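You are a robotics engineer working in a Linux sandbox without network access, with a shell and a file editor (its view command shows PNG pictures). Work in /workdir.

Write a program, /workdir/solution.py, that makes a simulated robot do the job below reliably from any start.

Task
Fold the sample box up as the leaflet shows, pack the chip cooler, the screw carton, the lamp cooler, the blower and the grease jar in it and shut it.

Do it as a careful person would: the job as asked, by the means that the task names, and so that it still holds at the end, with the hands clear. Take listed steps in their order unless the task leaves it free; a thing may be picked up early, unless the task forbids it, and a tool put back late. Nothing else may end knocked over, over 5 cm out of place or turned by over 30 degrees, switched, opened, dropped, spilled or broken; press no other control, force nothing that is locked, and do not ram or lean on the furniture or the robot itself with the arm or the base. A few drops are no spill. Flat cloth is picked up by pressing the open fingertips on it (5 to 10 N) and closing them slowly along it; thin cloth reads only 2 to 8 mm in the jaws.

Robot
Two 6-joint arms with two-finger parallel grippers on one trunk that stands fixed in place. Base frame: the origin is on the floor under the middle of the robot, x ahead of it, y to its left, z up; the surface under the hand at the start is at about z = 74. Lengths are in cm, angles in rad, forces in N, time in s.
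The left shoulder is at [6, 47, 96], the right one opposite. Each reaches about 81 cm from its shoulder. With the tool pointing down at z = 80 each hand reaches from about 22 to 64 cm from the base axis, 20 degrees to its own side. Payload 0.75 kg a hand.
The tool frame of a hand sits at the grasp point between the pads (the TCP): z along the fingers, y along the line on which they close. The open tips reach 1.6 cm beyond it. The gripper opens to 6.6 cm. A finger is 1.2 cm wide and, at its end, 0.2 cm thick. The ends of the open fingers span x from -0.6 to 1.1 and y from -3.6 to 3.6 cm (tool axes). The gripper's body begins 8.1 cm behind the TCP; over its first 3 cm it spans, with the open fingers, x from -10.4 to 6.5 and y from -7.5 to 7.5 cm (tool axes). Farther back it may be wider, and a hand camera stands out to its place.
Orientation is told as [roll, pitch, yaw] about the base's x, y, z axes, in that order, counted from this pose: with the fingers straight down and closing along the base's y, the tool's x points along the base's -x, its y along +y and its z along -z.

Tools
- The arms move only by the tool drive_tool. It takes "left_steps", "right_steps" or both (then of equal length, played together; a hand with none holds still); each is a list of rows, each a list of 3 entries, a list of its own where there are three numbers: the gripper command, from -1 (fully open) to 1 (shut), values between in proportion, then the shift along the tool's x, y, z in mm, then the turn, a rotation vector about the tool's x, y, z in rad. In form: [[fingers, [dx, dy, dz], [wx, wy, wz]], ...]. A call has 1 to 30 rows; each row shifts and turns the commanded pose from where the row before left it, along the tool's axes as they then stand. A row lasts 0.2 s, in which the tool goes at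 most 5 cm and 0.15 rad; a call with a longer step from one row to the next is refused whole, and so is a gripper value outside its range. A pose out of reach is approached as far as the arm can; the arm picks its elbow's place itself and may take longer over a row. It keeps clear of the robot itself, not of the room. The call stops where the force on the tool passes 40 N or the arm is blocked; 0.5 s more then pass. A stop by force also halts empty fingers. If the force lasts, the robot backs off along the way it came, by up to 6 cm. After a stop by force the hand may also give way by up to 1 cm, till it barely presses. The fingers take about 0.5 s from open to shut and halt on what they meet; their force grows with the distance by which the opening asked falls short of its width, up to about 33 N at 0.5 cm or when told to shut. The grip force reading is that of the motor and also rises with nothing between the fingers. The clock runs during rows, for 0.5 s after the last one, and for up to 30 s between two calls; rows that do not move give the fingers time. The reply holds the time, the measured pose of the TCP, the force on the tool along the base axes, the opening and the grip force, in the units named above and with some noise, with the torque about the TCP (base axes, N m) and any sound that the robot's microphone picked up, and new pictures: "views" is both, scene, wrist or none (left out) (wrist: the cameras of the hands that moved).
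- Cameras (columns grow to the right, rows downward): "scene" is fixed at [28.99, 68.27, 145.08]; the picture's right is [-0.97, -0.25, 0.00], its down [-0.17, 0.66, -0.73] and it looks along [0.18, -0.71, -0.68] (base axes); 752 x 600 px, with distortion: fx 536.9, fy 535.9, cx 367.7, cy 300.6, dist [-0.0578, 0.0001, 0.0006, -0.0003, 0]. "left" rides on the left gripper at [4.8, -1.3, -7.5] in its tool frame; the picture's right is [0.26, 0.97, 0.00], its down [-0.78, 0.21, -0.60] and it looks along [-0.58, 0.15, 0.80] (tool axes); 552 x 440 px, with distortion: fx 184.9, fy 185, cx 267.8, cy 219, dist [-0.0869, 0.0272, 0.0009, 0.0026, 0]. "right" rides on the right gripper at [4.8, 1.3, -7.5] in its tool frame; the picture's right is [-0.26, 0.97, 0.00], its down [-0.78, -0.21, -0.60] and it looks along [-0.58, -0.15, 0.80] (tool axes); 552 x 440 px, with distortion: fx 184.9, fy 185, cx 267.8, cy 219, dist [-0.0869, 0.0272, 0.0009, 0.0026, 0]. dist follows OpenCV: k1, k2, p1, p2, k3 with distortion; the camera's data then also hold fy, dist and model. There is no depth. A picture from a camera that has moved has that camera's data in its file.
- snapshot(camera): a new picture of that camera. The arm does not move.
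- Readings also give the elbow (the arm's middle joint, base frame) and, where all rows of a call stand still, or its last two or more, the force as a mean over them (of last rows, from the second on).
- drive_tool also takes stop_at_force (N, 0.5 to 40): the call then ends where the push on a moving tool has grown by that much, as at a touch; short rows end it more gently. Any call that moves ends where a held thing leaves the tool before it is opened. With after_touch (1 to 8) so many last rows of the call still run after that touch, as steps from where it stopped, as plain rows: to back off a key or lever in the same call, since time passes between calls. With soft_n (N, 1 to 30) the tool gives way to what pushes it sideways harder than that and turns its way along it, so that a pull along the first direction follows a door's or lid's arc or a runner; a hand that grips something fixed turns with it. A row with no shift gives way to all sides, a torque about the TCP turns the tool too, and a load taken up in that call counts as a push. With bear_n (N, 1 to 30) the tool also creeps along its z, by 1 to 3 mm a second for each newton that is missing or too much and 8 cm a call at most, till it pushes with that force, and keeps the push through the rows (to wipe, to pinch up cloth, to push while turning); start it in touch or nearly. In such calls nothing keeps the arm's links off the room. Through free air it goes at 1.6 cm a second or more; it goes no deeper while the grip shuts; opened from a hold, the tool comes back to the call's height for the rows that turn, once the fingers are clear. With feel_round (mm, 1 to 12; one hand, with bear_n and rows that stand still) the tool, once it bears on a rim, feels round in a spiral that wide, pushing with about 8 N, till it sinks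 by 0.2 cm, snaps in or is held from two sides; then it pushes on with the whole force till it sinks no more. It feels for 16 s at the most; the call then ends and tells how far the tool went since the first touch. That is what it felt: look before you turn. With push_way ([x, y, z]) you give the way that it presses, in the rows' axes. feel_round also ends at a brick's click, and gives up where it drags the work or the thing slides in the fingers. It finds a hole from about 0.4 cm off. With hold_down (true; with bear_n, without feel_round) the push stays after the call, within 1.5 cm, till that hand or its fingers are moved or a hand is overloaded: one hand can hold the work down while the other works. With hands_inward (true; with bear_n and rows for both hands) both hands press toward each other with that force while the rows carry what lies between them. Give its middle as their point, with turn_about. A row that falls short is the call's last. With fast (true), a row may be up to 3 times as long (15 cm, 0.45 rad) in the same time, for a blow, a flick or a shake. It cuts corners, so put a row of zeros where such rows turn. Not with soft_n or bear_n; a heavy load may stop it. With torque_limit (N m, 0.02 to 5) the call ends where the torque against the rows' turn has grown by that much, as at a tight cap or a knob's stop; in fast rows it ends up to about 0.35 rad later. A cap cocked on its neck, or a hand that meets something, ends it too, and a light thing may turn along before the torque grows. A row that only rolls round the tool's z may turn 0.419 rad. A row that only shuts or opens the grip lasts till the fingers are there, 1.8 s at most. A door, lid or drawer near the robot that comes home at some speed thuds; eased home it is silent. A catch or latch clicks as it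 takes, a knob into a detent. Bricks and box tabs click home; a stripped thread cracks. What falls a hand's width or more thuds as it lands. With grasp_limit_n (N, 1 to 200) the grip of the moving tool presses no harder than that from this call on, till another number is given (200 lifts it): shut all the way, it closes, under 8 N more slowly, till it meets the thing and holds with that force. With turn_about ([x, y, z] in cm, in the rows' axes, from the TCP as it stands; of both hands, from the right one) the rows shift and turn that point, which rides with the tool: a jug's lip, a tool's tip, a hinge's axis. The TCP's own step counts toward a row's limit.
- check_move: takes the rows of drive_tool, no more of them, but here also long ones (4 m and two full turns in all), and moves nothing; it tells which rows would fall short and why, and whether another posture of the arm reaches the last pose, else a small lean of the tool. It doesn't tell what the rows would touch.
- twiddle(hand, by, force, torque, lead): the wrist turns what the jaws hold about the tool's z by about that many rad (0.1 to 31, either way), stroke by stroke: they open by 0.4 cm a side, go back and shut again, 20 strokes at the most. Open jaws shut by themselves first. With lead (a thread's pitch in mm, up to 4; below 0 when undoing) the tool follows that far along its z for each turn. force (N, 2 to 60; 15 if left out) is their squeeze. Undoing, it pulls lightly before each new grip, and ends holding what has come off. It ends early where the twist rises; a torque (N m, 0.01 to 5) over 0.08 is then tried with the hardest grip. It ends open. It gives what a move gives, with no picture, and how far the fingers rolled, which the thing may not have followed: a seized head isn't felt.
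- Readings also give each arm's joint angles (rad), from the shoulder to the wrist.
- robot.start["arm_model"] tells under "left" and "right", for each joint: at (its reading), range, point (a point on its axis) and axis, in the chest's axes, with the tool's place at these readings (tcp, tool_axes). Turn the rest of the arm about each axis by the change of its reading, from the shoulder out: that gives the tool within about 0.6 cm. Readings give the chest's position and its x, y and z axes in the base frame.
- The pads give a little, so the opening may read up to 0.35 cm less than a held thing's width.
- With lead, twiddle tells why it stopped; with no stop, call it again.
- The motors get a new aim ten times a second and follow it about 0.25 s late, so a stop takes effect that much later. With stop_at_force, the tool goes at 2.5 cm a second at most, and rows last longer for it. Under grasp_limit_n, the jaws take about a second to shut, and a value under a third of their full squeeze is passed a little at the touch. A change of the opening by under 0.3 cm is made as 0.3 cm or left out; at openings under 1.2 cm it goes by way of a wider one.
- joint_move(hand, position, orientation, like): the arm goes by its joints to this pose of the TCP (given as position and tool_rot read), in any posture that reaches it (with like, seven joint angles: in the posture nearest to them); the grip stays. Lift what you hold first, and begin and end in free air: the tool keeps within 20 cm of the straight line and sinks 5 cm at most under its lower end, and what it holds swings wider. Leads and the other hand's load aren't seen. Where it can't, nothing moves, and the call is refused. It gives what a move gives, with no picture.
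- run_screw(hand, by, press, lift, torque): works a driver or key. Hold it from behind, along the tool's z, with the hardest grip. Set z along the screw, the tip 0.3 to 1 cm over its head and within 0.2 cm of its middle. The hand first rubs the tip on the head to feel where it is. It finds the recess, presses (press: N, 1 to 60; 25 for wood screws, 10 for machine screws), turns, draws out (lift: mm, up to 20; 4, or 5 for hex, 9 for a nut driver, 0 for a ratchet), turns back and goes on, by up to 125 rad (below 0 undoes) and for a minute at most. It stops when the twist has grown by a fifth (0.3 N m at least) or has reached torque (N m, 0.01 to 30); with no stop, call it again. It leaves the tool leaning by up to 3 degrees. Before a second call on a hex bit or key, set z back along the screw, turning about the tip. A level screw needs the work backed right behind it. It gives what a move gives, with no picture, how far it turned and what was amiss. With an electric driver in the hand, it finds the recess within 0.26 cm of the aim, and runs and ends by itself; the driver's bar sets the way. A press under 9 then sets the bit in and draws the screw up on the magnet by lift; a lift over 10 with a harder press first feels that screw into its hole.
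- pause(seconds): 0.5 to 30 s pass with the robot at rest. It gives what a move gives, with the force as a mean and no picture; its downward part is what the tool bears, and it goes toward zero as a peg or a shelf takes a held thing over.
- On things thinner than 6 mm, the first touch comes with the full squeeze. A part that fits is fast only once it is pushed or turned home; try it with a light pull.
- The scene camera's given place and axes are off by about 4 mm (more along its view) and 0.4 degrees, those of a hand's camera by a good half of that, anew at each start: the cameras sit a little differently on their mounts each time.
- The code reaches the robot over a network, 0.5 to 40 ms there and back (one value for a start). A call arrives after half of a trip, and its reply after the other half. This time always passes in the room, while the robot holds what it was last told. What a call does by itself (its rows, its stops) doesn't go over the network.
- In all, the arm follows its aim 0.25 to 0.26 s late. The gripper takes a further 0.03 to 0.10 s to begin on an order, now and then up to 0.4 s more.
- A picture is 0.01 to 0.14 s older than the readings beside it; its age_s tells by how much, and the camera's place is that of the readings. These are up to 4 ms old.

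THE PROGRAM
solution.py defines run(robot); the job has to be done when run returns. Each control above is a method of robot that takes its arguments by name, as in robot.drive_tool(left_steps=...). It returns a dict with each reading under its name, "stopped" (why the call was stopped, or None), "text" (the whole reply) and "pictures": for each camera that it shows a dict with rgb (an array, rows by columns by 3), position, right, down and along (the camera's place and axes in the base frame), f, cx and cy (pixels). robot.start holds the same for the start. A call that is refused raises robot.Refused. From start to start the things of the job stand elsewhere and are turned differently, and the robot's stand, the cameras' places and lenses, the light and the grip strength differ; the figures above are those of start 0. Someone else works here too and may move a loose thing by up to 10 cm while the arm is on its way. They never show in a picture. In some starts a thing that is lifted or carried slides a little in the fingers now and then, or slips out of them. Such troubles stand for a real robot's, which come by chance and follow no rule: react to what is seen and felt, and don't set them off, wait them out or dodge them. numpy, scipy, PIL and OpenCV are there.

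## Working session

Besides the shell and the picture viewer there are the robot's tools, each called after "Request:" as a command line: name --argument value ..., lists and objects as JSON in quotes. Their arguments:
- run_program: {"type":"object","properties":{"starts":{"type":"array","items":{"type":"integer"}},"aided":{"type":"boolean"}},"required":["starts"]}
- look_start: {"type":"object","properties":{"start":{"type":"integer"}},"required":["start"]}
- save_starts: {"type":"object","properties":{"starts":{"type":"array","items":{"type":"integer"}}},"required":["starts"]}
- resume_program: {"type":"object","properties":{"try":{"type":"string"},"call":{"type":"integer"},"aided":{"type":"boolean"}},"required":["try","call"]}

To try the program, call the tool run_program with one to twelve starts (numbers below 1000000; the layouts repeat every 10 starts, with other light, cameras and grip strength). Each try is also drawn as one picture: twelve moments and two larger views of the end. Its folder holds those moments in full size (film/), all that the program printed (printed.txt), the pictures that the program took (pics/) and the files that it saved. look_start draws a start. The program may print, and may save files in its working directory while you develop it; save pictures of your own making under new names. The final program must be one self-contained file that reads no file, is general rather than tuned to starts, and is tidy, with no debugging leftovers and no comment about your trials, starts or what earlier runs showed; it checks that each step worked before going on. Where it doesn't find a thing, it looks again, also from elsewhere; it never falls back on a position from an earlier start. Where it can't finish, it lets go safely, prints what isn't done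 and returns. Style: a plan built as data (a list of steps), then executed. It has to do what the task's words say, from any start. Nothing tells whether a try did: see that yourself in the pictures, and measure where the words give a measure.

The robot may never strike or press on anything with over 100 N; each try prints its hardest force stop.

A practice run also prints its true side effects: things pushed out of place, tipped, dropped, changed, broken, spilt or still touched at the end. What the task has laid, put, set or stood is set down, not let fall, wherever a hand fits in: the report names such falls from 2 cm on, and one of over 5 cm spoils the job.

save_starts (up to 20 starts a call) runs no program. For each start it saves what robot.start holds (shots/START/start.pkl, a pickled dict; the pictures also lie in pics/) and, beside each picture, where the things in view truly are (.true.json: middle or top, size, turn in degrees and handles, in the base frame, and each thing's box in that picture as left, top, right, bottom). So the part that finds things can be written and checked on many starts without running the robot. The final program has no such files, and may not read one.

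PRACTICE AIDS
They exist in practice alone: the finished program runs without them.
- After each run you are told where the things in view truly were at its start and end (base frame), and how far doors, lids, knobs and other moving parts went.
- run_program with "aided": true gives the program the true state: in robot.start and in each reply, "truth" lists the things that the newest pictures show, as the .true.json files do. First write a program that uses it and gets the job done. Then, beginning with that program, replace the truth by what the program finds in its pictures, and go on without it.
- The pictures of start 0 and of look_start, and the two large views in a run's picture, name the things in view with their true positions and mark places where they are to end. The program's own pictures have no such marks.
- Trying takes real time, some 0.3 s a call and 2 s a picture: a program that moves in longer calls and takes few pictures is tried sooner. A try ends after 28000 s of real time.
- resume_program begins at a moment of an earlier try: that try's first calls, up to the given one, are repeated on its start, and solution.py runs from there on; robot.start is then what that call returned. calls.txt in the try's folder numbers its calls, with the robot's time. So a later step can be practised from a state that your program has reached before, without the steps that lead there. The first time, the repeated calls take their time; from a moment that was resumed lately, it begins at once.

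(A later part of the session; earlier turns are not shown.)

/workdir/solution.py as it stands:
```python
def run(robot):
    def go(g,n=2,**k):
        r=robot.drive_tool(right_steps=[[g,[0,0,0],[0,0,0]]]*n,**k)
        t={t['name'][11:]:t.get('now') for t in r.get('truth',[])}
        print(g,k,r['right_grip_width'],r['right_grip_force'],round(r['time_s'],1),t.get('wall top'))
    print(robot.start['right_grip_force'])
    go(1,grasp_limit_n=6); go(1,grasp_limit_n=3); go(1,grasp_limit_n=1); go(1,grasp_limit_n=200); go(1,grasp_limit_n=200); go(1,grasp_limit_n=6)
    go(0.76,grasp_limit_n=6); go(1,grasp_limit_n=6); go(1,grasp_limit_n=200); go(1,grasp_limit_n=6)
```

```bash
cd /workdir/dev; ls; cat parts.txt; wc -l $(for p in $(cat parts.main); do echo $p.py; done) main.py dbg.py; cat mk.py; cat main.py; cat dbg.py
```

```text
arm.py
base.py
cam.py
dbg.py
dry.py
exp.py
fold.py
goods.py
hold.py
job.py
kin.py
l
lid.py
main.py
mk.py
model.py
mont.py
n
nn
off.py
old
pack.py
parts.bak
parts.main
parts.txt
plan.py
room.py
see.py
show.py
shut.py
sm
sub.py
track.py
walls.py
base kin cam model arm see track goods room job hold fold walls lid pack shut plan
    83 base.py
    63 kin.py
    29 cam.py
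    96 model.py
   211 arm.py
   150 see.py
   160 track.py
    87 goods.py
   112 room.py
   180 job.py
   129 hold.py
   175 fold.py
   228 walls.py
   117 lid.py
   118 pack.py
   113 shut.py
    44 plan.py
     8 main.py
    73 dbg.py
  2176 total
#!/usr/bin/env python3
"""mk.py [until] [run step] [-v]: builds the dev solution, optionally resuming from a checkpoint"""
import sys,pickle,base64,zlib,glob,os
os.chdir(os.path.dirname(os.path.abspath(__file__)))
a=[x for x in sys.argv[1:] if x!='-v']; blob=None
if len(a)>1:
    d=glob.glob(f'../runs/{a[1]}*')[0]; raw=open(f'{d}/ck{a[2]}.pkl','rb').read(); t=pickle.loads(raw)['time']; blob=base64.b64encode(zlib.compress(raw)).decode()
    c=[l.split() for l in open(d+'/calls.txt') if l[0].isdigit()]
    print('resume',os.path.basename(d),[' '.join(l) for l in c if abs(float(l[1])-t)<.06],t)
parts=[f for f in open('parts.txt').read().split()]
src='\n\n'.join(open(p+'.py').read() for p in parts+['dbg'])
open('../solution.py','w').write(src+f"\nUNTIL={a[0] if a else 99}\nVERBOSE={'-v' in sys.argv}\nBLOB={blob!r}\n")
compile(open('../solution.py').read(),'s','exec')
def run(robot):
    job = Job(robot)
    for k, step in enumerate(PLAN):
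        reason = job.carry_out(step)
        if reason:
            print(f'Gave up: {reason}. Not done:', '; '.join(rest.purpose for rest in PLAN[k:]))
            return
    print('The box is folded, packed and shut.')
import pickle,base64,zlib
TN={'near':'left side','far':'right side','near_front':'left front ear','far_front':'right front ear','near_back':'left back ear','far_back':'right back ear','front':'front wall','rim':'wall top','inner':'inner wall','back':'back wall','lid':'lid','near_wing':'left lid wing','far_wing':'right lid wing','tuck':'lid flap'}
TQ=np.zeros(15); TB=[0,0,0]; SHOTS=[]; BENCH=[]
def tq(r):
    for t in r.get('truth',[]):
        if t['name']=='sample box': TB[:]=[*t['centre'][:2],t['yaw']]
        for k,v in TN.items():
            if t['name']=='sample box '+v: TQ[IX[k]]=t['now']
    return TQ
SH=dict(zip(NAMES,'B n f nF fF nB fB F R I K L nW fW T'.split()))
def angles(q): return ' '.join(f"{SH[n]}{v:.0f}" for n,v in zip(NAMES,q) if abs(v)>1)
LINES=[]; TEXT=[]
def note(*a):
    line=f"{BENCH[0].rig.last['time_s']:.0f} "+' '.join(map(str,a)); LINES.append(line)

def seen(s,sights,count,share,tries):
    q=tq(s.rig.robot.lasttruth); b=s.box.state
    note(f"look#{len(SHOTS)} {count} {share:.2f}{'' if tries==1 else ' x%d'%tries} {np.round(b[:3],1)} {angles(b[3:])} | d{np.round(b[:3]-TB,1)} {angles(q)}")
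    SHOTS.append(dict(state=b.copy(),doubt=s.box.doubt.copy(),truth=(list(TB),q.copy()),views=[dict(png=cv2.imencode('.png',v.view.rgb)[1],T=v.view.T,K=v.view.K,d=v.view.d) for v in sights]))
def spotted(s,view,name,place,quality):
    t=[t for t in s.rig.robot.lasttruth.get('truth',[]) if t['name']==name]
    if SPOT: note('see',view.arm.hand[0] if view.arm else 's',name[:4],f'{quality:.2f}',None if place is None else np.round(place,1),*([np.round(t[0]['centre'],1),t[0]['yaw'],'tilt%s'%t[0].get('tilt')] if t else []))
SPOT=False
def tell(s,a,H,flip,tag):
    T=inv(H)@a.now; i,o=[xf(T,[.38,k*flip*a.gap/2,1.6])[::2] for k in(-1,1)]; r=s.rig.last
    note(f"{tag} {np.round(i,1)} {np.round(o,1)} gap{a.gap} g{r[a.hand+'_grip_force']} F{np.round(a.force)}",angles(tq(r)),np.round(TB,1),'STOP' if r['stopped'] else '')
def torques(s,a,tag):
    r=s.rig.last; J=a.chain.jacobian(a.q); tau=J[:3].T@a.force/100+J[3:].T@np.array(r[a.hand+'_torque']); qc=a.chain.ik(a.cmd,a.q)[0]
    note(tag,'tau',np.round(tau,2),'K*dq',np.round((a.q-qc)*a.STIFF,2),'g',np.round(a.weight(a.q)[1:5],1),'way',a.way,'lever',np.round(J[2,1:3]),'err',np.round((a.q-a.q_aim)*1e3))
def where(s,a,tag):
    r=s.rig.last; B=inv(s.box.pose)
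    note(f"{tag} {a.hand[0]} tip{np.round(xf(B@a.now,TIP),1)} err{np.round(xf(B@a.now,TIP)-xf(B@a.aim,TIP),1)} gap{a.gap} g{r[a.hand+'_grip_force']} F{np.round(a.force)}"+(f" o{s.other(a).force[2]:.0f}/{s.other(a).read[2,3]:.2f}" if s.other(a).push.any() else ''),angles(tq(r)),np.round(TB,1),'STOP' if r['stopped'] else '')
class Spy:
    def __init__(s,robot): s.robot=robot; s.start=robot.start; s.Refused=robot.Refused; s.lasttruth={}
    def __getattr__(s,k):
        f=getattr(s.robot,k)
        def call(**kw):
            r=f(**kw)
            if 'truth' in r: s.lasttruth=r; tq(r)
            if r.get('stopped'): note('STOP',k,r['stopped'][:70],np.round(r['left_force']),np.round(r['right_force']))
            odd={a:b for a,b in r.items() if a not in s.start and a not in('stopped','truth','text','pictures','taken','stops so far') and 'mean' not in a and 'allow' not in a and not a.startswith('stopped')}
            if odd: note('ODD',k,str(odd)[:250])
            return r
        return call
def dump(o):
    if isinstance(o,(Arm,Rig,Bench,Box,Chain)): return {'@':type(o).__name__,**{k:dump(v) for k,v in o.__dict__.items() if k not in('robot','last','left','right','arms')}}
    return o
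def checkpoint(s,k):
    pickle.dump(dict(step=k,time=s.rig.last['time_s'],bench=dump(s),arms={h:dump(a) for h,a in s.rig.arms.items()},TQ=TQ,TB=TB),open(f'ck{k}.pkl','wb'))
def load(d):
    if isinstance(d,dict) and '@' in d:
        o=object.__new__(Job if d['@']=='Job' else globals()[d['@']]); o.__dict__.update({k:load(v) for k,v in d.items() if k!='@'}); return o
    return d
def restore(robot,blob):
    c=pickle.loads(zlib.decompress(base64.b64decode(blob))); s=load(c['bench']); g=s.rig
    g.robot,g.last,g.arms=robot,robot.start,{h:load(a) for h,a in c['arms'].items()}
    s.goods=getattr(s,'goods',{})
    g.clicks=getattr(g,'clicks',0); s.left,s.right=g.left,g.right=g.arms['left'],g.arms['right']; TQ[:]=c['TQ']; TB[:]=c['TB']
    for a in g.arms.values(): a.update(robot.start); a.finger=0; a.unsure=bool(np.abs(a.push).sum()==0 and (a.width>6 or a.now[2,3]>84))
    return s,c['step']
def run(robot):
    np.set_printoptions(suppress=True,linewidth=200)
    robot=Spy(robot)
    s,k0=restore(robot,BLOB) if BLOB else (Job(robot),0)
    BENCH[:]=[s]; SHOTS.clear(); LINES.clear()
    try:
        for k,step in list(enumerate(PLAN))[k0:UNTIL]:
            note('==',k,step.action.__name__,*step.args[:1]); why=s.carry_out(step)
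            if why: print('FAILED',k,why); break
            checkpoint(s,k+1)
    finally:
        pickle.dump(SHOTS,open('shots.pkl','wb')); open('notes.txt','w').write('\n'.join(LINES)+'\n')
        if VERBOSE: print('\n'.join(LINES[-3:]))
```

```bash
cd /workdir/dev; cat base.py kin.py cam.py model.py
```

```text
import math
import re
from collections import namedtuple
from contextlib import suppress
import numpy as np
import cv2
from scipy.ndimage import map_coordinates
from scipy.optimize import least_squares
from scipy.spatial.distance import cdist
from scipy.spatial.transform import Rotation as Rot

R0 = np.diag([-1.0, 1.0, -1.0])
HANDS = ('left', 'right')
rad = math.radians


def unit(v):
    v = np.asarray(v, float)
    return v / np.linalg.norm(v)


def rotv(v):
    return Rot.from_rotvec(np.asarray(v, float)).as_matrix()


def logr(R):
    return Rot.from_matrix(R).as_rotvec()


def pose(R, p):
    T = np.eye(4)
    T[:3, :3] = R
    T[:3, 3] = p
    return T


def inv(T):
    return pose(T[:3, :3].T, -T[:3, :3].T @ T[:3, 3])


def xf(T, p):
    return np.asarray(p, float) @ T[:3, :3].T + T[:3, 3]


def frame(z, y):
    z = unit(z)
    y = np.asarray(y, float)
    y = unit(y - z * (y @ z))
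    return np.column_stack([np.cross(y, z), y, z])


def read_pose(r, h):
    return pose(Rot.from_euler('xyz', r[h + '_tool_rot']).as_matrix() @ R0, r[h + '_position'])


def blend(A, B, t):
    return pose(A[:3, :3] @ rotv(t * logr(A[:3, :3].T @ B[:3, :3])), A[:3, 3] * (1 - t) + B[:3, 3] * t)


def row(g, A, B):
    D = inv(A) @ B
    return [float(g), [float(v) for v in D[:3, 3] * 10], [float(v) for v in logr(D[:3, :3])]]


def nudge(x):
    """A small pose from six numbers: rotation vector, then shift."""
    return pose(rotv(x[:3]), x[3:])


def unnudge(T):
    return np.r_[logr(T[:3, :3]), T[:3, 3]]


def moved(T, shift):
    return pose(T[:3, :3], T[:3, 3] + shift)


def raised(T, h):
    return moved(T, [0, 0, h])


def backed(T, d):
    return T @ pose(np.eye(3), [0, 0, -d])
def rz(a):
    c, s = math.cos(a), math.sin(a)
    return np.array([[c, -s, 0], [s, c, 0], [0, 0, 1.0]])


def ry(a):
    c, s = math.cos(a), math.sin(a)
    return np.array([[c, 0, s], [0, 1.0, 0], [-s, 0, c]])


def wrap(a):
    return (a + math.pi) % (2 * math.pi) - math.pi


class Chain:
    """Kinematics of one arm: waist, shoulder, elbow, forearm roll, wrist pitch, wrist roll."""
    CRANK = 0.196

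    def __init__(s, start, hand):
        m = start['arm_model'][hand]
        P = np.array(m['point'])
        s.S = P[1] + [0, 0, round(start['chest position'][2], 1)]
        s.L = [np.linalg.norm(P[3] - P[1]), np.linalg.norm(P[5] - P[3]), np.linalg.norm(np.array(m['tcp']) - P[5])]
        k = math.copysign(1, m['axis'][0][2])
        s.sign = np.array([k, 1, 1, k, 1, k])
        s.range = np.sort(np.delete(np.array(m['range']), 2, 0) * s.sign[:, None], 1)

    def read(s, angles):
        return np.delete(np.array(angles), 2) * s.sign

    def links(s, q):
        Z = rz(q[0])
        E = s.S + Z @ ry(q[1] + s.CRANK)[:, 2] * s.L[0]
        F = Z @ ry(q[1] + q[2])
        W = E + F[:, 2] * s.L[1]
        G = F @ rz(q[3])
        R = G @ ry(q[4]) @ rz(q[5])
        return E, W, pose(R, W + R[:, 2] * s.L[2]), np.array([[0, 0, 1], Z[:, 1], Z[:, 1], F[:, 2], G[:, 1], R[:, 2]])

    def fk(s, q):
        return s.links(q)[2]

    def jacobian(s, q):
        E, W, T, A = s.links(q)
        return np.vstack([np.cross(A, T[:3, 3] - np.array([s.S, s.S, E, W, W, W])).T, A.T])

    def ik(s, T, near=None):
        """Joint angles for a tool pose, and by how much (cm) it lies beyond the arm's reach."""
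        w = T[:3, 3] - T[:3, 2] * s.L[2] - s.S
        az, r, d = math.atan2(w[1], w[0]), math.hypot(w[0], w[1]), np.linalg.norm(w)
        over = d - (s.L[0] + s.L[1])
        d = min(d, s.L[0] + s.L[1] - 1e-3)
        a = math.atan2(r, w[2])
        a1 = a - math.acos(np.clip((s.L[0] ** 2 + d * d - s.L[1] ** 2) / (2 * s.L[0] * d), -1, 1))
        a2 = a + math.acos(np.clip((s.L[1] ** 2 + d * d - s.L[0] ** 2) / (2 * s.L[1] * d), -1, 1))
        M = (rz(az) @ ry(a2)).T @ T[:3, :3]
        p, r1, r2 = math.acos(np.clip(M[2, 2], -1, 1)), math.atan2(M[1, 2], M[0, 2]), math.atan2(M[2, 1], -M[2, 0])
        q = np.array([az, a1 - s.CRANK, a2 - a1 + s.CRANK, r1, p, r2])
        if near is not None:
            alt = q * [1, 1, 1, 1, -1, 1] + [0, 0, 0, math.pi, 0, math.pi]
            both = [near + wrap(c - near) for c in (q, alt)]
            q = min(both, key=lambda c: np.abs(c - near).sum())
        return q, over
class Cam:
    def __init__(s, p):
        s.rgb = p.get('rgb')
        R = np.column_stack([p['right'], p['down'], p['along']])
        u, _, vt = np.linalg.svd(R)
        s.T = pose(u @ vt, p['position'])
        s.K = np.array([[p['f'], 0, p['cx']], [0, p.get('fy', p['f']), p['cy']], [0, 0, 1.0]])
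        s.d = np.array(p.get('dist', np.zeros(5)), float)

    def pix(s, Pc):
        z = np.maximum(Pc[..., 2], 1e-3)
        x, y = Pc[..., 0] / z, Pc[..., 1] / z
        r2 = np.minimum(x * x + y * y, 6.0)
        k1, k2, p1, p2, k3 = s.d
        g = 1 + r2 * (k1 + r2 * (k2 + r2 * k3))
        return np.stack([s.K[0, 0] * (x * g + 2 * p1 * x * y + p2 * (r2 + 2 * x * x)) + s.K[0, 2],
                         s.K[1, 1] * (y * g + p1 * (r2 + 2 * y * y) + 2 * p2 * x * y) + s.K[1, 2]], -1)

    def proj(s, P):
        return s.pix(xf(inv(s.T), P))

    def rays(s, uv):
        uv = np.asarray(uv, float).reshape(-1, 1, 2)
        n = cv2.undistortPointsIter(uv, s.K, s.d, None, None, (3, 30, 1e-7)).reshape(-1, 2)
        return np.c_[n, np.ones(len(n))] @ s.T[:3, :3].T

    def on_plane(s, uv, z):
        d = s.rays(uv)
        return s.T[:3, 3] + d * ((z - s.T[2, 3]) / d[:, 2])[:, None]
TABLE = 74.0
CARD = 0.28
HX, HY, WALL = 10.15, 8.65, 5.12


def mirrored(pts):
    return [(-x, y) for x, y in pts]


def whole(pts):
    return pts + mirrored(pts)[::-1]


SIDE = [(HX, -8.33), (15.27, -8.33), (15.27, 8.33), (HX, 8.33)]
EAR = [(10.45, 8.33), (15.08, 8.33), (15.08, 12.4), (14.2, 14.2), (10.45, 14.2)]
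FRONT_EAR = [(10.45, -8.33), (15.08, -8.33), (15.08, -12.5), (14.2, -14.35), (10.45, -14.35)]
WING = [(9.65, 14.35), (10.9, 14.7), (12.2, 15.8), (13.97, 19.0), (13.97, 27.7), (9.65, 29.48)]
# name: (parent, a point on the crease, the way the panel runs from it, outline on the flat blank)
PANELS = {
    'base': (None, None, None, whole([(HX, -HY), (HX, HY)])),
    'near': ('base', (-HX, 0), (-1, 0), mirrored(SIDE)),
    'far': ('base', (HX, 0), (1, 0), SIDE),
    'near_front': ('near', (0, -8.33), (0, -1), mirrored(FRONT_EAR)),
    'far_front': ('far', (0, -8.33), (0, -1), FRONT_EAR),
    'near_back': ('near', (0, 8.33), (0, 1), mirrored(EAR)),
    'far_back': ('far', (0, 8.33), (0, 1), EAR),
    'front': ('base', (0, -HY), (0, -1), whole([(10.22, -13.77), (10.22, -HY)])),
    'rim': ('front', (0, -13.77), (0, -1), whole([(9.9, -14.44), (9.9, -13.77)])),
    'inner': ('rim', (0, -14.44), (0, -1), whole([(9.75, -19.42), (9.75, -14.44)])),
    'back': ('base', (0, HY), (0, 1), whole([(HX, HY), (HX, 13.77)])),
    'lid': ('back', (0, 13.77), (0, 1), whole([(9.65, 13.77), (9.65, 30.05)])),
    'near_wing': ('lid', (-9.65, 0), (-1, 0), mirrored(WING)),
    'far_wing': ('lid', (9.65, 0), (1, 0), WING),
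    'tuck': ('lid', (0, 30.05), (0, 1), whole([(9.15, 30.05), (8.0, 34.35)])),
}
NAMES = list(PANELS)
IX = {n: i for i, n in enumerate(NAMES)}
SLOT = [(3.8, -8.2), (7.4, -8.2), (7.4, -7.78), (3.8, -7.78)]


def outline(name):
    P = np.array(PANELS[name][3], float)
    Q = np.roll(P, -1, 0)
    return P if np.sum(P[:, 0] * Q[:, 1] - P[:, 1] * Q[:, 0]) > 0 else P[::-1]


OUTLINES = [outline(n) for n in NAMES]


def panel_frames(B, q):
    """Where each panel's flat coordinates lie, for base pose B and crease angles q (degrees)."""
    F = [B]
    for i, n in enumerate(NAMES[1:], 1):
        parent, p, d, _ = PANELS[n]
        a = rad(q[i])
        c, s = math.cos(a), math.sin(a)
        u, w = np.array([d[0], d[1], 0.0]), np.array([0, 0, 1.0])
        R = np.eye(3) + (c - 1) * (np.outer(u, u) + np.outer(w, w)) + s * (np.outer(w, u) - np.outer(u, w))
        p = np.array([p[0], p[1], 0.0])
        F.append(F[IX[parent]] @ pose(R, p - R @ p))
    return np.array(F)


def edge_samples(gap=0.6):
    """Points on the cut edges (kind 0) and creases (kind 1): panel, x, y, outward x, y, kind."""
    out = []
    for i, P in enumerate(OUTLINES):
        for a, b in zip(P, np.roll(P, -1, 0)):
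            L = np.linalg.norm(b - a)
            t = (b - a) / L
            n = np.array([t[1], -t[0]])
            k = max(1, int(L / gap))
            for f in (np.arange(k) + 0.5) / k:
                p = a + f * (b - a)
                other = [j for j, Q in enumerate(OUTLINES) if j != i and within(Q, (p + 0.03 * n)[None])[0]]
                if NAMES[i] == 'inner' and n[1] < -0.9 and 3.95 < abs(p[0]) < 7.3:
                    p = p + 0.3 * n
                out.append([i, *p, *n, other[0] if other else -1])
    for sx in (1, -1):
        for x in np.arange(4.05, 7.2, 0.5):
            out += [[0, sx * x, SLOT[0][1], 0, 1, -1], [0, sx * x, SLOT[2][1], 0, -1, -1]]
        out += [[0, sx * SLOT[0][0], -7.97, sx, 0, -1], [0, sx * SLOT[1][0], -7.97, -sx, 0, -1]]
    return np.array(out)


def within(P, pts, margin=0.0):
    E = np.roll(P, -1, 0) - P
    N = np.c_[E[:, 1], -E[:, 0]] / np.linalg.norm(E, axis=1)[:, None]
    return np.all(pts @ N.T - np.sum(N * P, 1) < margin, axis=1)


EDGES = edge_samples()


def box_pose(x, y, yaw):
    return pose(rotv([0, 0, rad(yaw)]), [x, y, TABLE + CARD / 2])
```

```bash
cd /workdir/dev; cat arm.py job.py hold.py
```

```text
TIP = np.array([0.38, 0.0, 1.6])
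OPEN = 6.6


class Failed(Exception):
    pass


def grip(width):
    return float(np.clip(1 - 2 * width / OPEN, -1, 1))


class Arm:
    """One arm: follows paths given for its true pose, allowing for sag, friction and calibration."""
    SAG = np.array([0, 5.1, 2.4, 2.4, 2.8, 0]) * 1e-3
    DRAG = np.array([2.7, 6.8, 2.5, 4.0, 3.5, 3.0]) * 1e-3
    STIFF = np.array([167.0, 250, 240, 67, 170, 20])
    LOAD_DRAG = np.array([0, 2.7, 2.8, 0, 2.0, 0]) * 1e-3

    def __init__(s, start, hand):
        s.hand, s.chain = hand, Chain(start, hand)
        s.side = 1 if s.chain.S[1] > 0 else -1
        s.offsets, s.shift, s.mount = np.zeros(6), np.zeros(3), np.eye(4)
        s.width, s.push, s.finger = OPEN, np.zeros(3), 0
        s.bias, s.unsure = np.zeros((2, 6)), True
        s.update(start)
        s.cmd, s.q_aim, s.way = s.resting(), s.q.copy(), np.zeros(6)

    def update(s, r):
        s.read = read_pose(r, s.hand)
        s.q = s.chain.ik(s.read, s.chain.read(r[s.hand + '_joint angles']))[0]
        s.gap, s.force = r[s.hand + '_grip_width'], np.array(r[s.hand + '_force'])

    def true(s, q):
        T = s.chain.fk(q + s.offsets)
        T[:3, 3] += s.shift
        return T

    def joints(s, T, near):
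        q, over = s.chain.ik(pose(T[:3, :3], T[:3, 3] - s.shift), near)
        return q - s.offsets, over

    @property
    def now(s):
        return s.true(s.q)

    @property
    def aim(s):
        return s.true(s.q_aim)

    def weight(s, q):
        E, W, T, A = s.chain.links(q)
        u, f, z = (E - s.chain.S) / s.chain.L[0], (W - E) / s.chain.L[1], T[:3, 2] - 0.4 * T[:3, 0]
        arms = np.array([z, 3.7 * u + 2.1 * f + z, 2.1 * f + z, z, z, z])
        return np.sum(A * np.cross(arms, [0, 0, -1.0]), 1)

    def lag(s, q, way):
        g = s.weight(q)
        learnt = s.bias[0] * (1 + way) / 2 + s.bias[1] * (1 - way) / 2
        return s.SAG * g - way * (s.DRAG + s.LOAD_DRAG * np.abs(g)) + learnt

    def resting(s):
        """The commanded pose at which the arm stays where it is without pushing."""
        return s.chain.fk(s.q - s.lag(s.q, np.zeros(6)))

    def give(s, q, F, gap):
        """How far the joints give under a force at the fingertip that touches."""
        J, tip = s.chain.jacobian(q), s.chain.fk(q)[:3, :3] @ (TIP + [0, s.finger * gap / 2, 0])
        return (J[:3].T @ F + J[3:].T @ np.cross(tip, F)) / 100 / s.STIFF

    def pressing(s, T, F):
        """The pose to aim at so that the shut fingertips, held up at T, press with force F."""
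        q = s.joints(T, None)[0]
        return s.true(q + s.give(q, np.array(F, float), 0))

    def rows(s, poses, widths, pushes):
        out, at = [], s.q_aim
        for T, w, F in zip(poses, widths, pushes):
            q, _ = s.joints(T, s.q_aim)
            moved = np.abs(q - at) > 0.0015
            s.way = np.where(moved, np.sign(q - at), s.way)
            at = np.where(moved, q, at)
            relief = 1 - np.array([0, 0.5, 0, 0, 0, 0]) * min(1.0, -F[2] / 12)
            C = s.chain.fk(q - s.lag(q, s.way * relief) + s.give(q, F, w or s.gap))
            out.append((grip(w), C))
            s.q_aim, s.width, s.push = q, w, F
        return out

    def learn(s):
        miss = np.clip(s.q - s.q_aim, -0.012, 0.012)
        s.bias[0] += 0.15 * miss * (s.way > 0) * [1, 1, 1, 0, 1, 0]
        s.bias[1] += 0.15 * miss * (s.way < 0) * [1, 1, 1, 0, 1, 0]


def span(A, B, speed, turn=None):
    """Rows needed from A to B at this speed (cm a row)."""
    D = inv(A) @ B
    return max(np.linalg.norm(D[:3, 3]) / speed, np.linalg.norm(logr(D[:3, :3])) / (turn or min(0.11, 0.08 * speed)))


class Rig:
    def __init__(s, robot):
        s.robot, s.last = robot, robot.start
        s.arms = {h: Arm(robot.start, h) for h in HANDS}
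        s.left, s.right = s.arms['left'], s.arms['right']
        s.clicks = 0

    def move(s, paths, speed=2.0, width=None, push=None, free=False, views=None, rest=0, laden=False, **options):
        """Takes one or both hands through their lists of poses (of equal length) together."""
        paths = {a: [a.aim] + list(p if isinstance(p, list) else [p]) for a, p in paths.items()}
        count, times = len(next(iter(paths.values()))), []
        for k in range(count - 1):
            n = max(1, math.ceil(max(span(p[k], p[k + 1], speed) for p in paths.values()) - 1e-6))
            times += [(k, (i + 1) / n) for i in range(n)]
        goals, shares = {}, np.minimum(1, np.arange(1, len(times) + rest + 1) / len(times))
        times += times[-1:] * rest
        for a, p in paths.items():
            w = [a.width] + list(width) if np.ndim(width) else [a.width if width is None else width] * count
            F = np.asarray((push or {}).get(a, a.push), float)
            goals[a] = a.rows([blend(p[k], p[k + 1], t) for k, t in times], [w[k] + t * (w[k + 1] - w[k]) for k, t in times],
                              [a.push + t * (F - a.push) for t in shares])
        r = s.play(goals, views, laden, options)
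        if free:
            for a in paths:
                a.learn()
        return r

    def play(s, goals, views, laden, options):
        """Sends each hand's (grip, commanded pose) goals as rows. A stop is a failure, but a laden hand is told of it instead."""
        done, total = 0, len(next(iter(goals.values())))
        for call in range(total + 3):
            steps, at, index = {a: [] for a in goals}, {a: a.cmd for a in goals}, []
            for k in range(done, total):
                n = math.ceil(max(span(at[a], g[k][1], 4.9, 0.147) for a, g in goals.items()) + 1e-9)
                if len(index) + n > 30:
                    break
                for a, g in goals.items():
                    way = [blend(at[a], g[k][1], i / n) for i in range(n + 1)]
                    steps[a] += [row(g[k][0], A, B) for A, B in zip(way, way[1:])]
                    at[a] = way[-1]
                index += [k] * n
            done = index[-1] + 1
            r = s.take(s.robot.drive_tool(**{a.hand + '_steps': rows for a, rows in steps.items()}, **options,
                                          **({'views': views} if views and done == total else {})))
            for a in goals:
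                a.cmd = at[a]
                if r['stopped'] or any(k.startswith(a.hand + ' hand out of reach') for k in r):
                    s.command(a, a.resting())
            for a in s.arms.values():
                if r['stopped'] and a not in goals:
                    s.command(a, a.cmd)
            if r['stopped'] and 'left the tool' in r['stopped'] and not laden:
                done = index[int(re.search(r'row (\d+)', r['stopped'])[1]) - 1]
            elif r['stopped'] or any(np.linalg.norm(a.cmd[:3, 3] - at[a][:3, 3]) > 4 for a in goals):
                for a in goals:
                    a.q_aim, a.way, a.push, a.width = a.q.copy(), np.zeros(6), np.zeros(3), min(a.gap, OPEN) if a.width else 0
                if laden:
                    return dict(r, stopped=r['stopped'] or 'out of reach')
                raise Failed('a hand was stopped on its way')
            if done == total:
                break
        return r

    def command(s, a, T):
        """Sets a hand's commanded pose outright, for the start, a stop or a row out of reach leave it only roughly known."""
        angles = Rot.from_matrix(T[:3, :3] @ R0).as_euler('xyz')
        try:
            r = s.robot.joint_move(hand=a.hand, position=T[:3, 3].tolist(), orientation=angles.tolist(), like=list(s.last[a.hand + '_joint angles']))
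            a.unsure = bool(r['stopped'])
        except s.robot.Refused as e:
            note('refused', str(e)[:200])
            way = [blend(a.resting(), T, t) for t in np.linspace(0, 1, 4)]
            r = s.robot.drive_tool(**{a.hand + '_steps': [row(grip(a.width), A, B) for A, B in zip(way, way[1:])]})
            a.unsure = True
        s.take(r)
        a.cmd = a.resting() if r['stopped'] else T

    def dwell(s, seconds):
        """Holds still: a crease that is kept bent for some seconds springs back less."""
        return s.take(s.robot.pause(seconds=seconds))

    def relax(s, arm):
        """Makes the pose that a hand has got to its aim, so that it stops straining against what it holds."""
        arm.q_aim = arm.q.copy()
        s.move({arm: arm.aim}, rest=1)

    def insist(s, arm, limit, rounds=2):
        """Pushes harder, up to a limit, while a load keeps the fingertips from their aim; returns how far off they stay."""
        for k in range(rounds + 1):
            miss = xf(arm.aim, TIP) - xf(arm.now, TIP)
            if np.linalg.norm(miss) < 0.25 or k == rounds:
                return np.linalg.norm(miss)
            yields = np.array([xf(arm.true(arm.q + arm.give(arm.q, F, 0)), TIP) - xf(arm.now, TIP) for F in np.eye(3)]).T
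            F = arm.push + np.linalg.solve(yields, miss)
            s.move({arm: arm.aim}, push={arm: F * min(1, limit / np.linalg.norm(F))}, rest=1)

    def take(s, r):
        s.last = r
        for a in s.arms.values():
            a.update(r)
        s.clicks += r.get('heard', '').count('click')
        return r


def tip_pose(R, p, tip=TIP):
    return pose(R, np.asarray(p, float) - R @ tip)


def lean(az, tilt):
    az, tilt = rad(az), rad(tilt)
    return np.array([math.sin(tilt) * math.cos(az), math.sin(tilt) * math.sin(az), -math.cos(tilt)])
class Bench:
    """The robot at its table: getting about, calibrating and keeping track of the box."""

    def __init__(s, robot):
        s.rig = Rig(robot)
        s.left, s.right = s.rig.left, s.rig.right
        s.box, s.scene, s.goods, s.setbacks = None, None, {}, 0

    def other(s, arm):
        return s.right if arm is s.left else s.left

    def things(s, without=()):
        """Points on the box and the loose things, without the named panels and things."""
        box = [skin(s.box.frames(), without)] if s.box else []
        return np.vstack([[[0, 0, 0]]] + box + [good_points(n, place) for n, place in s.goods.items() if n not in without])

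    def go(s, arm, goal, width=None, margin=1.5, **options):
        """Takes a hand to a pose through free air, by way of higher poses where the direct way isn't clear."""
        if arm.unsure:
            s.rig.command(arm, arm.cmd)
        things, start, best = s.things(), arm.aim, (-np.inf, None)
        gaps = {arm.width, arm.width if width is None else width}
        inward = unit(arm.chain.S - start[:3, 3]) * [1, 1, 0]
        for h, back in ((0, 0), (5, 0), (10, 0), (16, 0), (10, 10), (20, 12)):
            via = [pose(T[:3, :3], raised(T, h)[:3, 3] + back * inward) for T in (start, goal)] if h else []
            q = [arm.q_aim] + [arm.joints(T, None)[0] for T in via + [goal]]
            path = []
            for a, b in zip(q, q[1:]):
                n = 1 + int(span(arm.true(a), arm.true(b), 3.0) + 2 * np.abs(b - a).max())
                path += list(np.linspace(a, b, n + 1)[1:])
            room = [min(clearance(arm, c, g, things, s.other(arm)) for g in gaps) for c in path]
            worth = min(room) - min(margin, room[-1] - 0.1, clearance(arm, q[0], arm.width, things, s.other(arm)) - 0.1)
            if worth > best[0]:
                best = worth, path
            if worth >= 0:
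                break
        if best[0] < -0.5:
            note('tight way', round(best[0], 1))
        return s.rig.move({arm: [arm.true(c) for c in best[1]]}, **{'speed': 4.0, 'free': True, 'width': width, **options})

    def park(s, arm, **options):
        return s.go(arm, tip_pose(frame(lean(0, 0), [0, 1, 0]), [33, 44 * arm.side, 96]), **options)

    def view(s, camera):
        """A picture from a hand's camera or the scene's, placed as calibrated."""
        arm = s.rig.arms.get(camera)
        view = View(s.rig.robot.snapshot(camera=camera)['pictures'][camera], arm)
        if arm:
            view.T = arm.now @ view.seat @ arm.mount
        elif s.scene is not None:
            view.T = s.scene
        return view

    def survey_poses(s, arm, count):
        """Easy poses over the blank that differ as much as may be in their joint angles."""
        rng, options = np.random.default_rng(1), []
        for p in rng.uniform([-12, 5 * arm.side - 13, 6, -180, 0, -180], [12, 5 * arm.side + 13 + 8 * (arm.side > 0), 12, 180, 40, 180], (700, 6)):
            T = tip_pose(frame(lean(p[3], p[4]), lean(p[5], 90)), xf(s.box.pose, p[:3]))
            ahead = units(xf(inv(T), xf(s.box.pose, FLAT)) - [4.8, 0, -7.5])
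            if strain(arm, T) < 0.4 and np.sum((ahead[:, 2] > 0.6) & (ahead[:, 0] > -0.55)) > 80:
                options.append((T, arm.joints(T, None)[0] * [3, 3, 3, 1.5, 2, 1]))
        chosen = [options[0]]
        while len(chosen) < count:
            chosen.append(max(options, key=lambda o: min(np.linalg.norm(o[1] - c[1]) for c in chosen)))
        return [T for T, q in sorted(chosen, key=lambda o: o[1][5])]

    def survey(s):
        """Finds the flat blank and, by looking at it from many poses, how the arms differ from their readings."""
        for arm in (s.left, s.right):
            s.park(arm, width=OPEN)
        for attempt in range(4):
            s.scene, s.box = None, None
            scene = s.view('scene')
            s.box = Box(find_blank(scene))
            first = sight_blank(scene, s.box.pose, 0.005)
            if not first:
                continue
            sights, fingers = [(scene, *first)], []
            for arm in (s.right, s.left):
                views = []
                for T in s.survey_poses(arm, 8):
                    s.go(arm, T, margin=3, rest=1)
                    views.append(s.view(arm.hand))
                    seen = sight_blank(views[-1], s.box.pose, 0.1)
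                    sights += [(views[-1], *seen)] if seen else []
                fingers.append((views[0], sight_fingers(views)))
                s.park(arm)
            last = sight_blank(s.view('scene'), s.box.pose, 0.005)
            still = last and np.abs(xf(last[0] @ inv(first[0]), FLAT) - FLAT)[:, :2].max() < 0.4
            note('survey', [sum(v.arm is a for v, *_ in sights) for a in (s.left, s.right)], still)
            if still and all(sum(v.arm is a for v, *_ in sights) >= 5 for a in (s.left, s.right)):
                s.box = Box(calibrate([s.left, s.right], sights, fingers, s.box.state[:3]))
                s.scene = s.box.pose @ first[0]
                return
        raise Failed('the flat box was not found')

    def look(s, *arms, slid=1.0, earlier=()):
        """Updates the box's place and angles from the scene's camera, the given hands' and earlier views; returns how well they agree."""
        sights = [Sight(view) for view in [s.view(c) for c in ['scene'] + [a.hand for a in arms]] + list(earlier)]
        before, tries = (s.box.state.copy(), s.box.doubt.copy()), []
        for doubt, shift in [(slid, (0, 0))] + [(3.0, (x, y)) for x in (0, -6, 6) for y in (0, -6, 6)]:
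            s.box.state, s.box.doubt = before[0].copy(), before[1].copy()
            s.box.state[:2] += shift
            count, share = s.box.fit(sights, doubt)
            tries.append((count, share, s.box.state, s.box.doubt))
            if slid <= 0.5 or (share > 0.6 and count > 120):
                break
        count, share, s.box.state, s.box.doubt = max(tries, key=lambda t: t[0])
        seen(s, sights, count, share, len(tries))
        return count

    def hover(s, arm, spot, height):
        """Holds a hand, open, where its camera has a good view of a spot."""
        azimuth = math.degrees(math.atan2(*(spot - arm.chain.S[:2])[::-1]))
        s.go(arm, tip_pose(frame(lean(azimuth, 15), lean(azimuth + 90, 90)), [*spot, height]), rest=1, width=OPEN)

    def inspect(s, panels):
        """Looks the box over with each hand in turn, when it may have moved and the named panels may stand anyhow."""
        views = []
        for arm in (s.left, s.right):
            s.hover(arm, xf(s.box.pose, [-5, 9 * arm.side, 0])[:2], TABLE + 31 if 'lid' in panels else max(TABLE + 17, s.things()[:, 2].max() + 6))
            views.append(s.view(arm.hand))
            s.park(arm)
        before, tries = s.box.state.copy(), []
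        for sprung in (1.0, 0.6, 0.35):
            s.box.state = before.copy()
            for name in panels:
                s.box.expect(name, sprung * s.box[name], 20)
            tries.append((s.look(slid=2.0, earlier=views), s.box.state))
        s.box.state = max(tries, key=lambda t: t[0])[1]
        for name in panels:
            s.box.expect(name, s.box[name], 12)
        s.look(earlier=views)

    def let_go(s):
        """Stops pushing, opens the jaws a little, draws the hands back the way they point and parks them."""
        for arm in sorted((s.left, s.right), key=lambda a: a.push.any()):
            arm.finger, low = 0, arm.now[2, 3] < TABLE + 20
            with suppress(Failed, s.rig.robot.Refused):
                s.rig.move({arm: arm.aim}, width=min(OPEN, arm.gap + 2.5 * (arm.gap > 0.05)), push={arm: [0, 0, 0]}, grasp_limit_n=200, rest=3)
                s.rig.move({arm: backed(arm.aim, 7 * low)}, speed=1.5)
                s.park(arm, width=OPEN)

    def floor(s, spot):
        x, y, _ = xf(inv(s.box.pose), [*spot, TABLE])
        return TABLE + CARD * (abs(x) < HX and abs(y) < HY)

    def sight_goods(s, view, names=GOODS):
        """Takes over the places of the things that a picture shows well, and returns their names."""
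        found = []
        for name in names:
            (place, quality), period = find_good(view, name, s.floor), GOODS[name].period
            if quality > 0.7:
                before = s.goods.get(name, place)[3]
                place[3] = before + (period and (place[3] - before + period / 2) % period - period / 2)
                s.goods[name] = place
                found.append(name)
            spotted(s, view, name, place, quality)
        return found

    def search(s, name):
        """Looks for a thing whose place isn't known, first from where the hand is and then from other places."""
        arm = s.right
        for spot in [None, None] + [(44, -24), (*(s.box.state[:2] - [4, 6]),), (52, -28), (38, -30), (46, -14), (34, -14), (48, -40)]:
            if name in s.goods:
                return
            if spot is not None:
                s.hover(arm, spot, TABLE + 15)
            elif arm.width < OPEN:
                s.rig.move({arm: arm.aim}, width=OPEN, rest=2)
            for camera in ('right', 'scene'):
                s.sight_goods(s.view(camera), [n for n in GOODS if n not in s.goods])
        if name not in s.goods:
            raise Failed(f'the {name} was not found')

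    def find_goods(s):
        s.sight_goods(s.view('scene'))
        for name in GOODS:
            s.search(name)
        s.park(s.right)
FLIPS = (1, -1)
FLOOR = CARD / 2


def gap_for(width, angle, u, lean):
    """The opening at which jaws astride a crease hold its flap at this angle."""
    a, p = rad(angle), rad(lean)
    along, normal, closing = np.array([[math.cos(a), math.sin(a)], [math.sin(a), -math.cos(a)], [math.cos(p), math.sin(p)]])
    tip = np.array([u, FLOOR + 0.2 * max(0.0, closing[1])])
    if angle < 90 + lean:
        return (width * along + CARD / 2 * normal - tip) @ closing
    return (CARD / 2 - tip @ normal) / (closing @ normal)


def rest_after(bend):
    return 0.6 * (bend - 15)


class Holder(Bench):
    """Holding the box down, and taking and moving it by a wall."""

    def slants(s, arm, at, tilts, turns=(-50, -25, 0, 25, 50), step=45):
        """Ways of pointing a hand at a place, from about the side of its shoulder."""
        azimuth = math.degrees(math.atan2(*(at - arm.chain.S)[1::-1]))
        return [frame(lean(azimuth + turn, tilt), lean(azimuth + turn + roll, 90)) for tilt in tilts for turn in turns for roll in range(0, 360, step)]

    def press_pose(s, arm, options, work, things):
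        """Which of these poses keeps shut fingers best clear of the things and of the other hand's poses, and its cost."""
        other = s.other(arm)
        swept = np.vstack([np.vstack([xf(T, hand_points(other.side)), arm_line(other, other.joints(T, None)[0])]) for T in work])

        def cost(T):
            return strain(arm, T, things) + short_of(body_gap(T, arm.side, swept), 6, 1.5) + short_of(finger_gap(T, 0, things), 1.2, 0.7) + \
                short_of(cdist(arm_line(arm, arm.joints(T, None)[0]), swept).min(), 10, 2) + 3 * (1 + T[2, 2])
        T = min(options, key=cost)
        note('press', arm.hand, round(cost(T), 1), 'tilt', round(math.degrees(math.acos(-T[2, 2]))), 'gap', round(body_gap(T, arm.side, things), 1))
        return T

    def press(s, arm, T, force=20):
        """Presses the card on the table with shut fingertips, at a pose that rides with the box."""
        T = inv(s.box.pose) @ T
        s.go(arm, raised(s.box.pose @ T, 8), width=0, rest=1)
        s.look(arm)
        T = s.box.pose @ T
        T = raised(T, 0.5 * abs(T[2, 0]) + 0.2 * abs(T[2, 1]))
        s.rig.move({arm: raised(T, 1.0)}, free=True)
        s.rig.move({arm: T}, speed=0.4)
        s.rig.move({arm: [T] * 3}, push={arm: [0, 0, -force]})
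        where(s, arm, 'held')

    def hold(s, arm, y, work):
        """Holds the box down by its floor, clear of the other hand's poses."""
        options = [tip_pose(R, p) for p in xf(s.box.pose, [[x, y, FLOOR] for x in (-2, 1)]) for R in s.slants(arm, p, (10, 22, 34))]
        s.press(arm, s.press_pose(arm, options, work, s.things(['base'])))

    def unhold(s, arm):
        if arm.push.any():
            s.rig.move({arm: [arm.aim] * 2}, push={arm: [0, 0, 0]})
            s.rig.move({arm: raised(arm.aim, 8)})

    def wall_grip(s, name, at, flip, slant, depth):
        """Tool pose with the jaws on either face of a wall that stands at an angle, slanting along it."""
        lean = np.clip(s.box[name] - 60, -25, 0)
        R = ry(-rad(lean)) @ rotv([rad(slant), 0, 0]) @ frame([0, 0, -1], [flip, 0, 0])
        return crease(s.box.frames(), name, at) @ tip_pose(R, ry(-rad(lean)) @ [0, 0, depth + 0.01 * abs(slant)])

    def handles(s, *names):
        return [(n, at, flip, slant) for n in names if s.box[n] > 24 for at in (-4.5, -2, 0, 2, 4.5) for flip in FLIPS for slant in (-24, -12, 0, 12, 24)]

    def take_wall(s, arm, names, cost=lambda handle, T: 0.0, depth=1.9):
        """Pinches one of the named walls, in the way that costs least."""
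        other, things = s.other(arm), s.things(names)
        if not s.handles(*names):
            raise Failed('a side that should stand lies flat')

        def total(handle):
            T = s.wall_grip(*handle, depth)
            return strain(arm, T, things) + crowding(arm, T, other, [other.aim]) + 0.02 * handle[1] ** 2 + (handle[3] / 30) ** 2 + cost(handle, T)
        best = min(s.handles(*names), key=total)
        note('take', best, round(total(best), 1))
        s.go(arm, backed(s.wall_grip(*best, depth), 7), width=OPEN, rest=1)
        s.look(arm)
        T = s.wall_grip(*best, depth)
        s.rig.move({arm: T}, speed=1.5)
        s.rig.move({arm: [T] * 6}, width=np.linspace(5.5, 0, 6), grasp_limit_n=200, rest=1)
        where(s, arm, 'took')
        if s.box[best[0]] < rest_after(65):
            s.box.expect(best[0], rest_after(65), 8)
        return best, T

    def leave_wall(s, arm):
        s.rig.move({arm: arm.aim}, width=5, grasp_limit_n=200, push={arm: [0, 0, 0]}, rest=1)
        s.rig.move({arm: backed(arm.aim, 7)}, width=OPEN, rest=1)

    def moved_with_box(s, T, place):
        return box_pose(*place) @ inv(s.box.pose) @ T

    def drag(s, arm, place):
        """Draws the box, which this hand has pinched, over the table to a place."""
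        goal = s.moved_with_box(arm.aim, place)
        s.rig.move({arm: [raised(arm.aim, 0.4), raised(goal, 0.4), goal]}, speed=2.0, rest=1)
        s.box.state[:3] = place
        s.box.state[:2] += arm.now[:2, 3] - goal[:2, 3]

    def tipped(s, T, angle):
        """Where a pose that rides with the box lies when the box is tipped about its far edge."""
        hinge = crease(s.box.frames(), 'far', 0)
        return hinge @ pose(ry(rad(angle)), [0, 0, 0]) @ inv(hinge) @ T

    def bent(s, name, T, angle):
        """Where a pose that rides with a side lies when that is bent further."""
        hinge = crease(s.box.frames(), name, 0)
        return hinge @ pose(ry(-rad(angle)), [0, 0, 0]) @ inv(hinge) @ T

    def carry(s, place, slack=(1.5, 1.5, 4)):
        """Takes the box by a standing side and draws it to a place."""
        arm = s.left
        for attempt in range(3 if s.handles('near', 'far') else 0):
            if (np.abs(s.box.state[:3] - place) < slack).all():
                return True
            s.take_wall(arm, ['near', 'far'], lambda handle, T: 2 * effort(arm, [T, s.moved_with_box(T, place)]))
            s.drag(arm, place)
            s.leave_wall(arm)
            s.look(arm, slid=2.0)
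        return (np.abs(s.box.state[:3] - place) < [3, 3, 6]).all()

    def move_box(s, place):
        if not s.carry(place):
            raise Failed('the box could not be moved to where the hands reach it')
```

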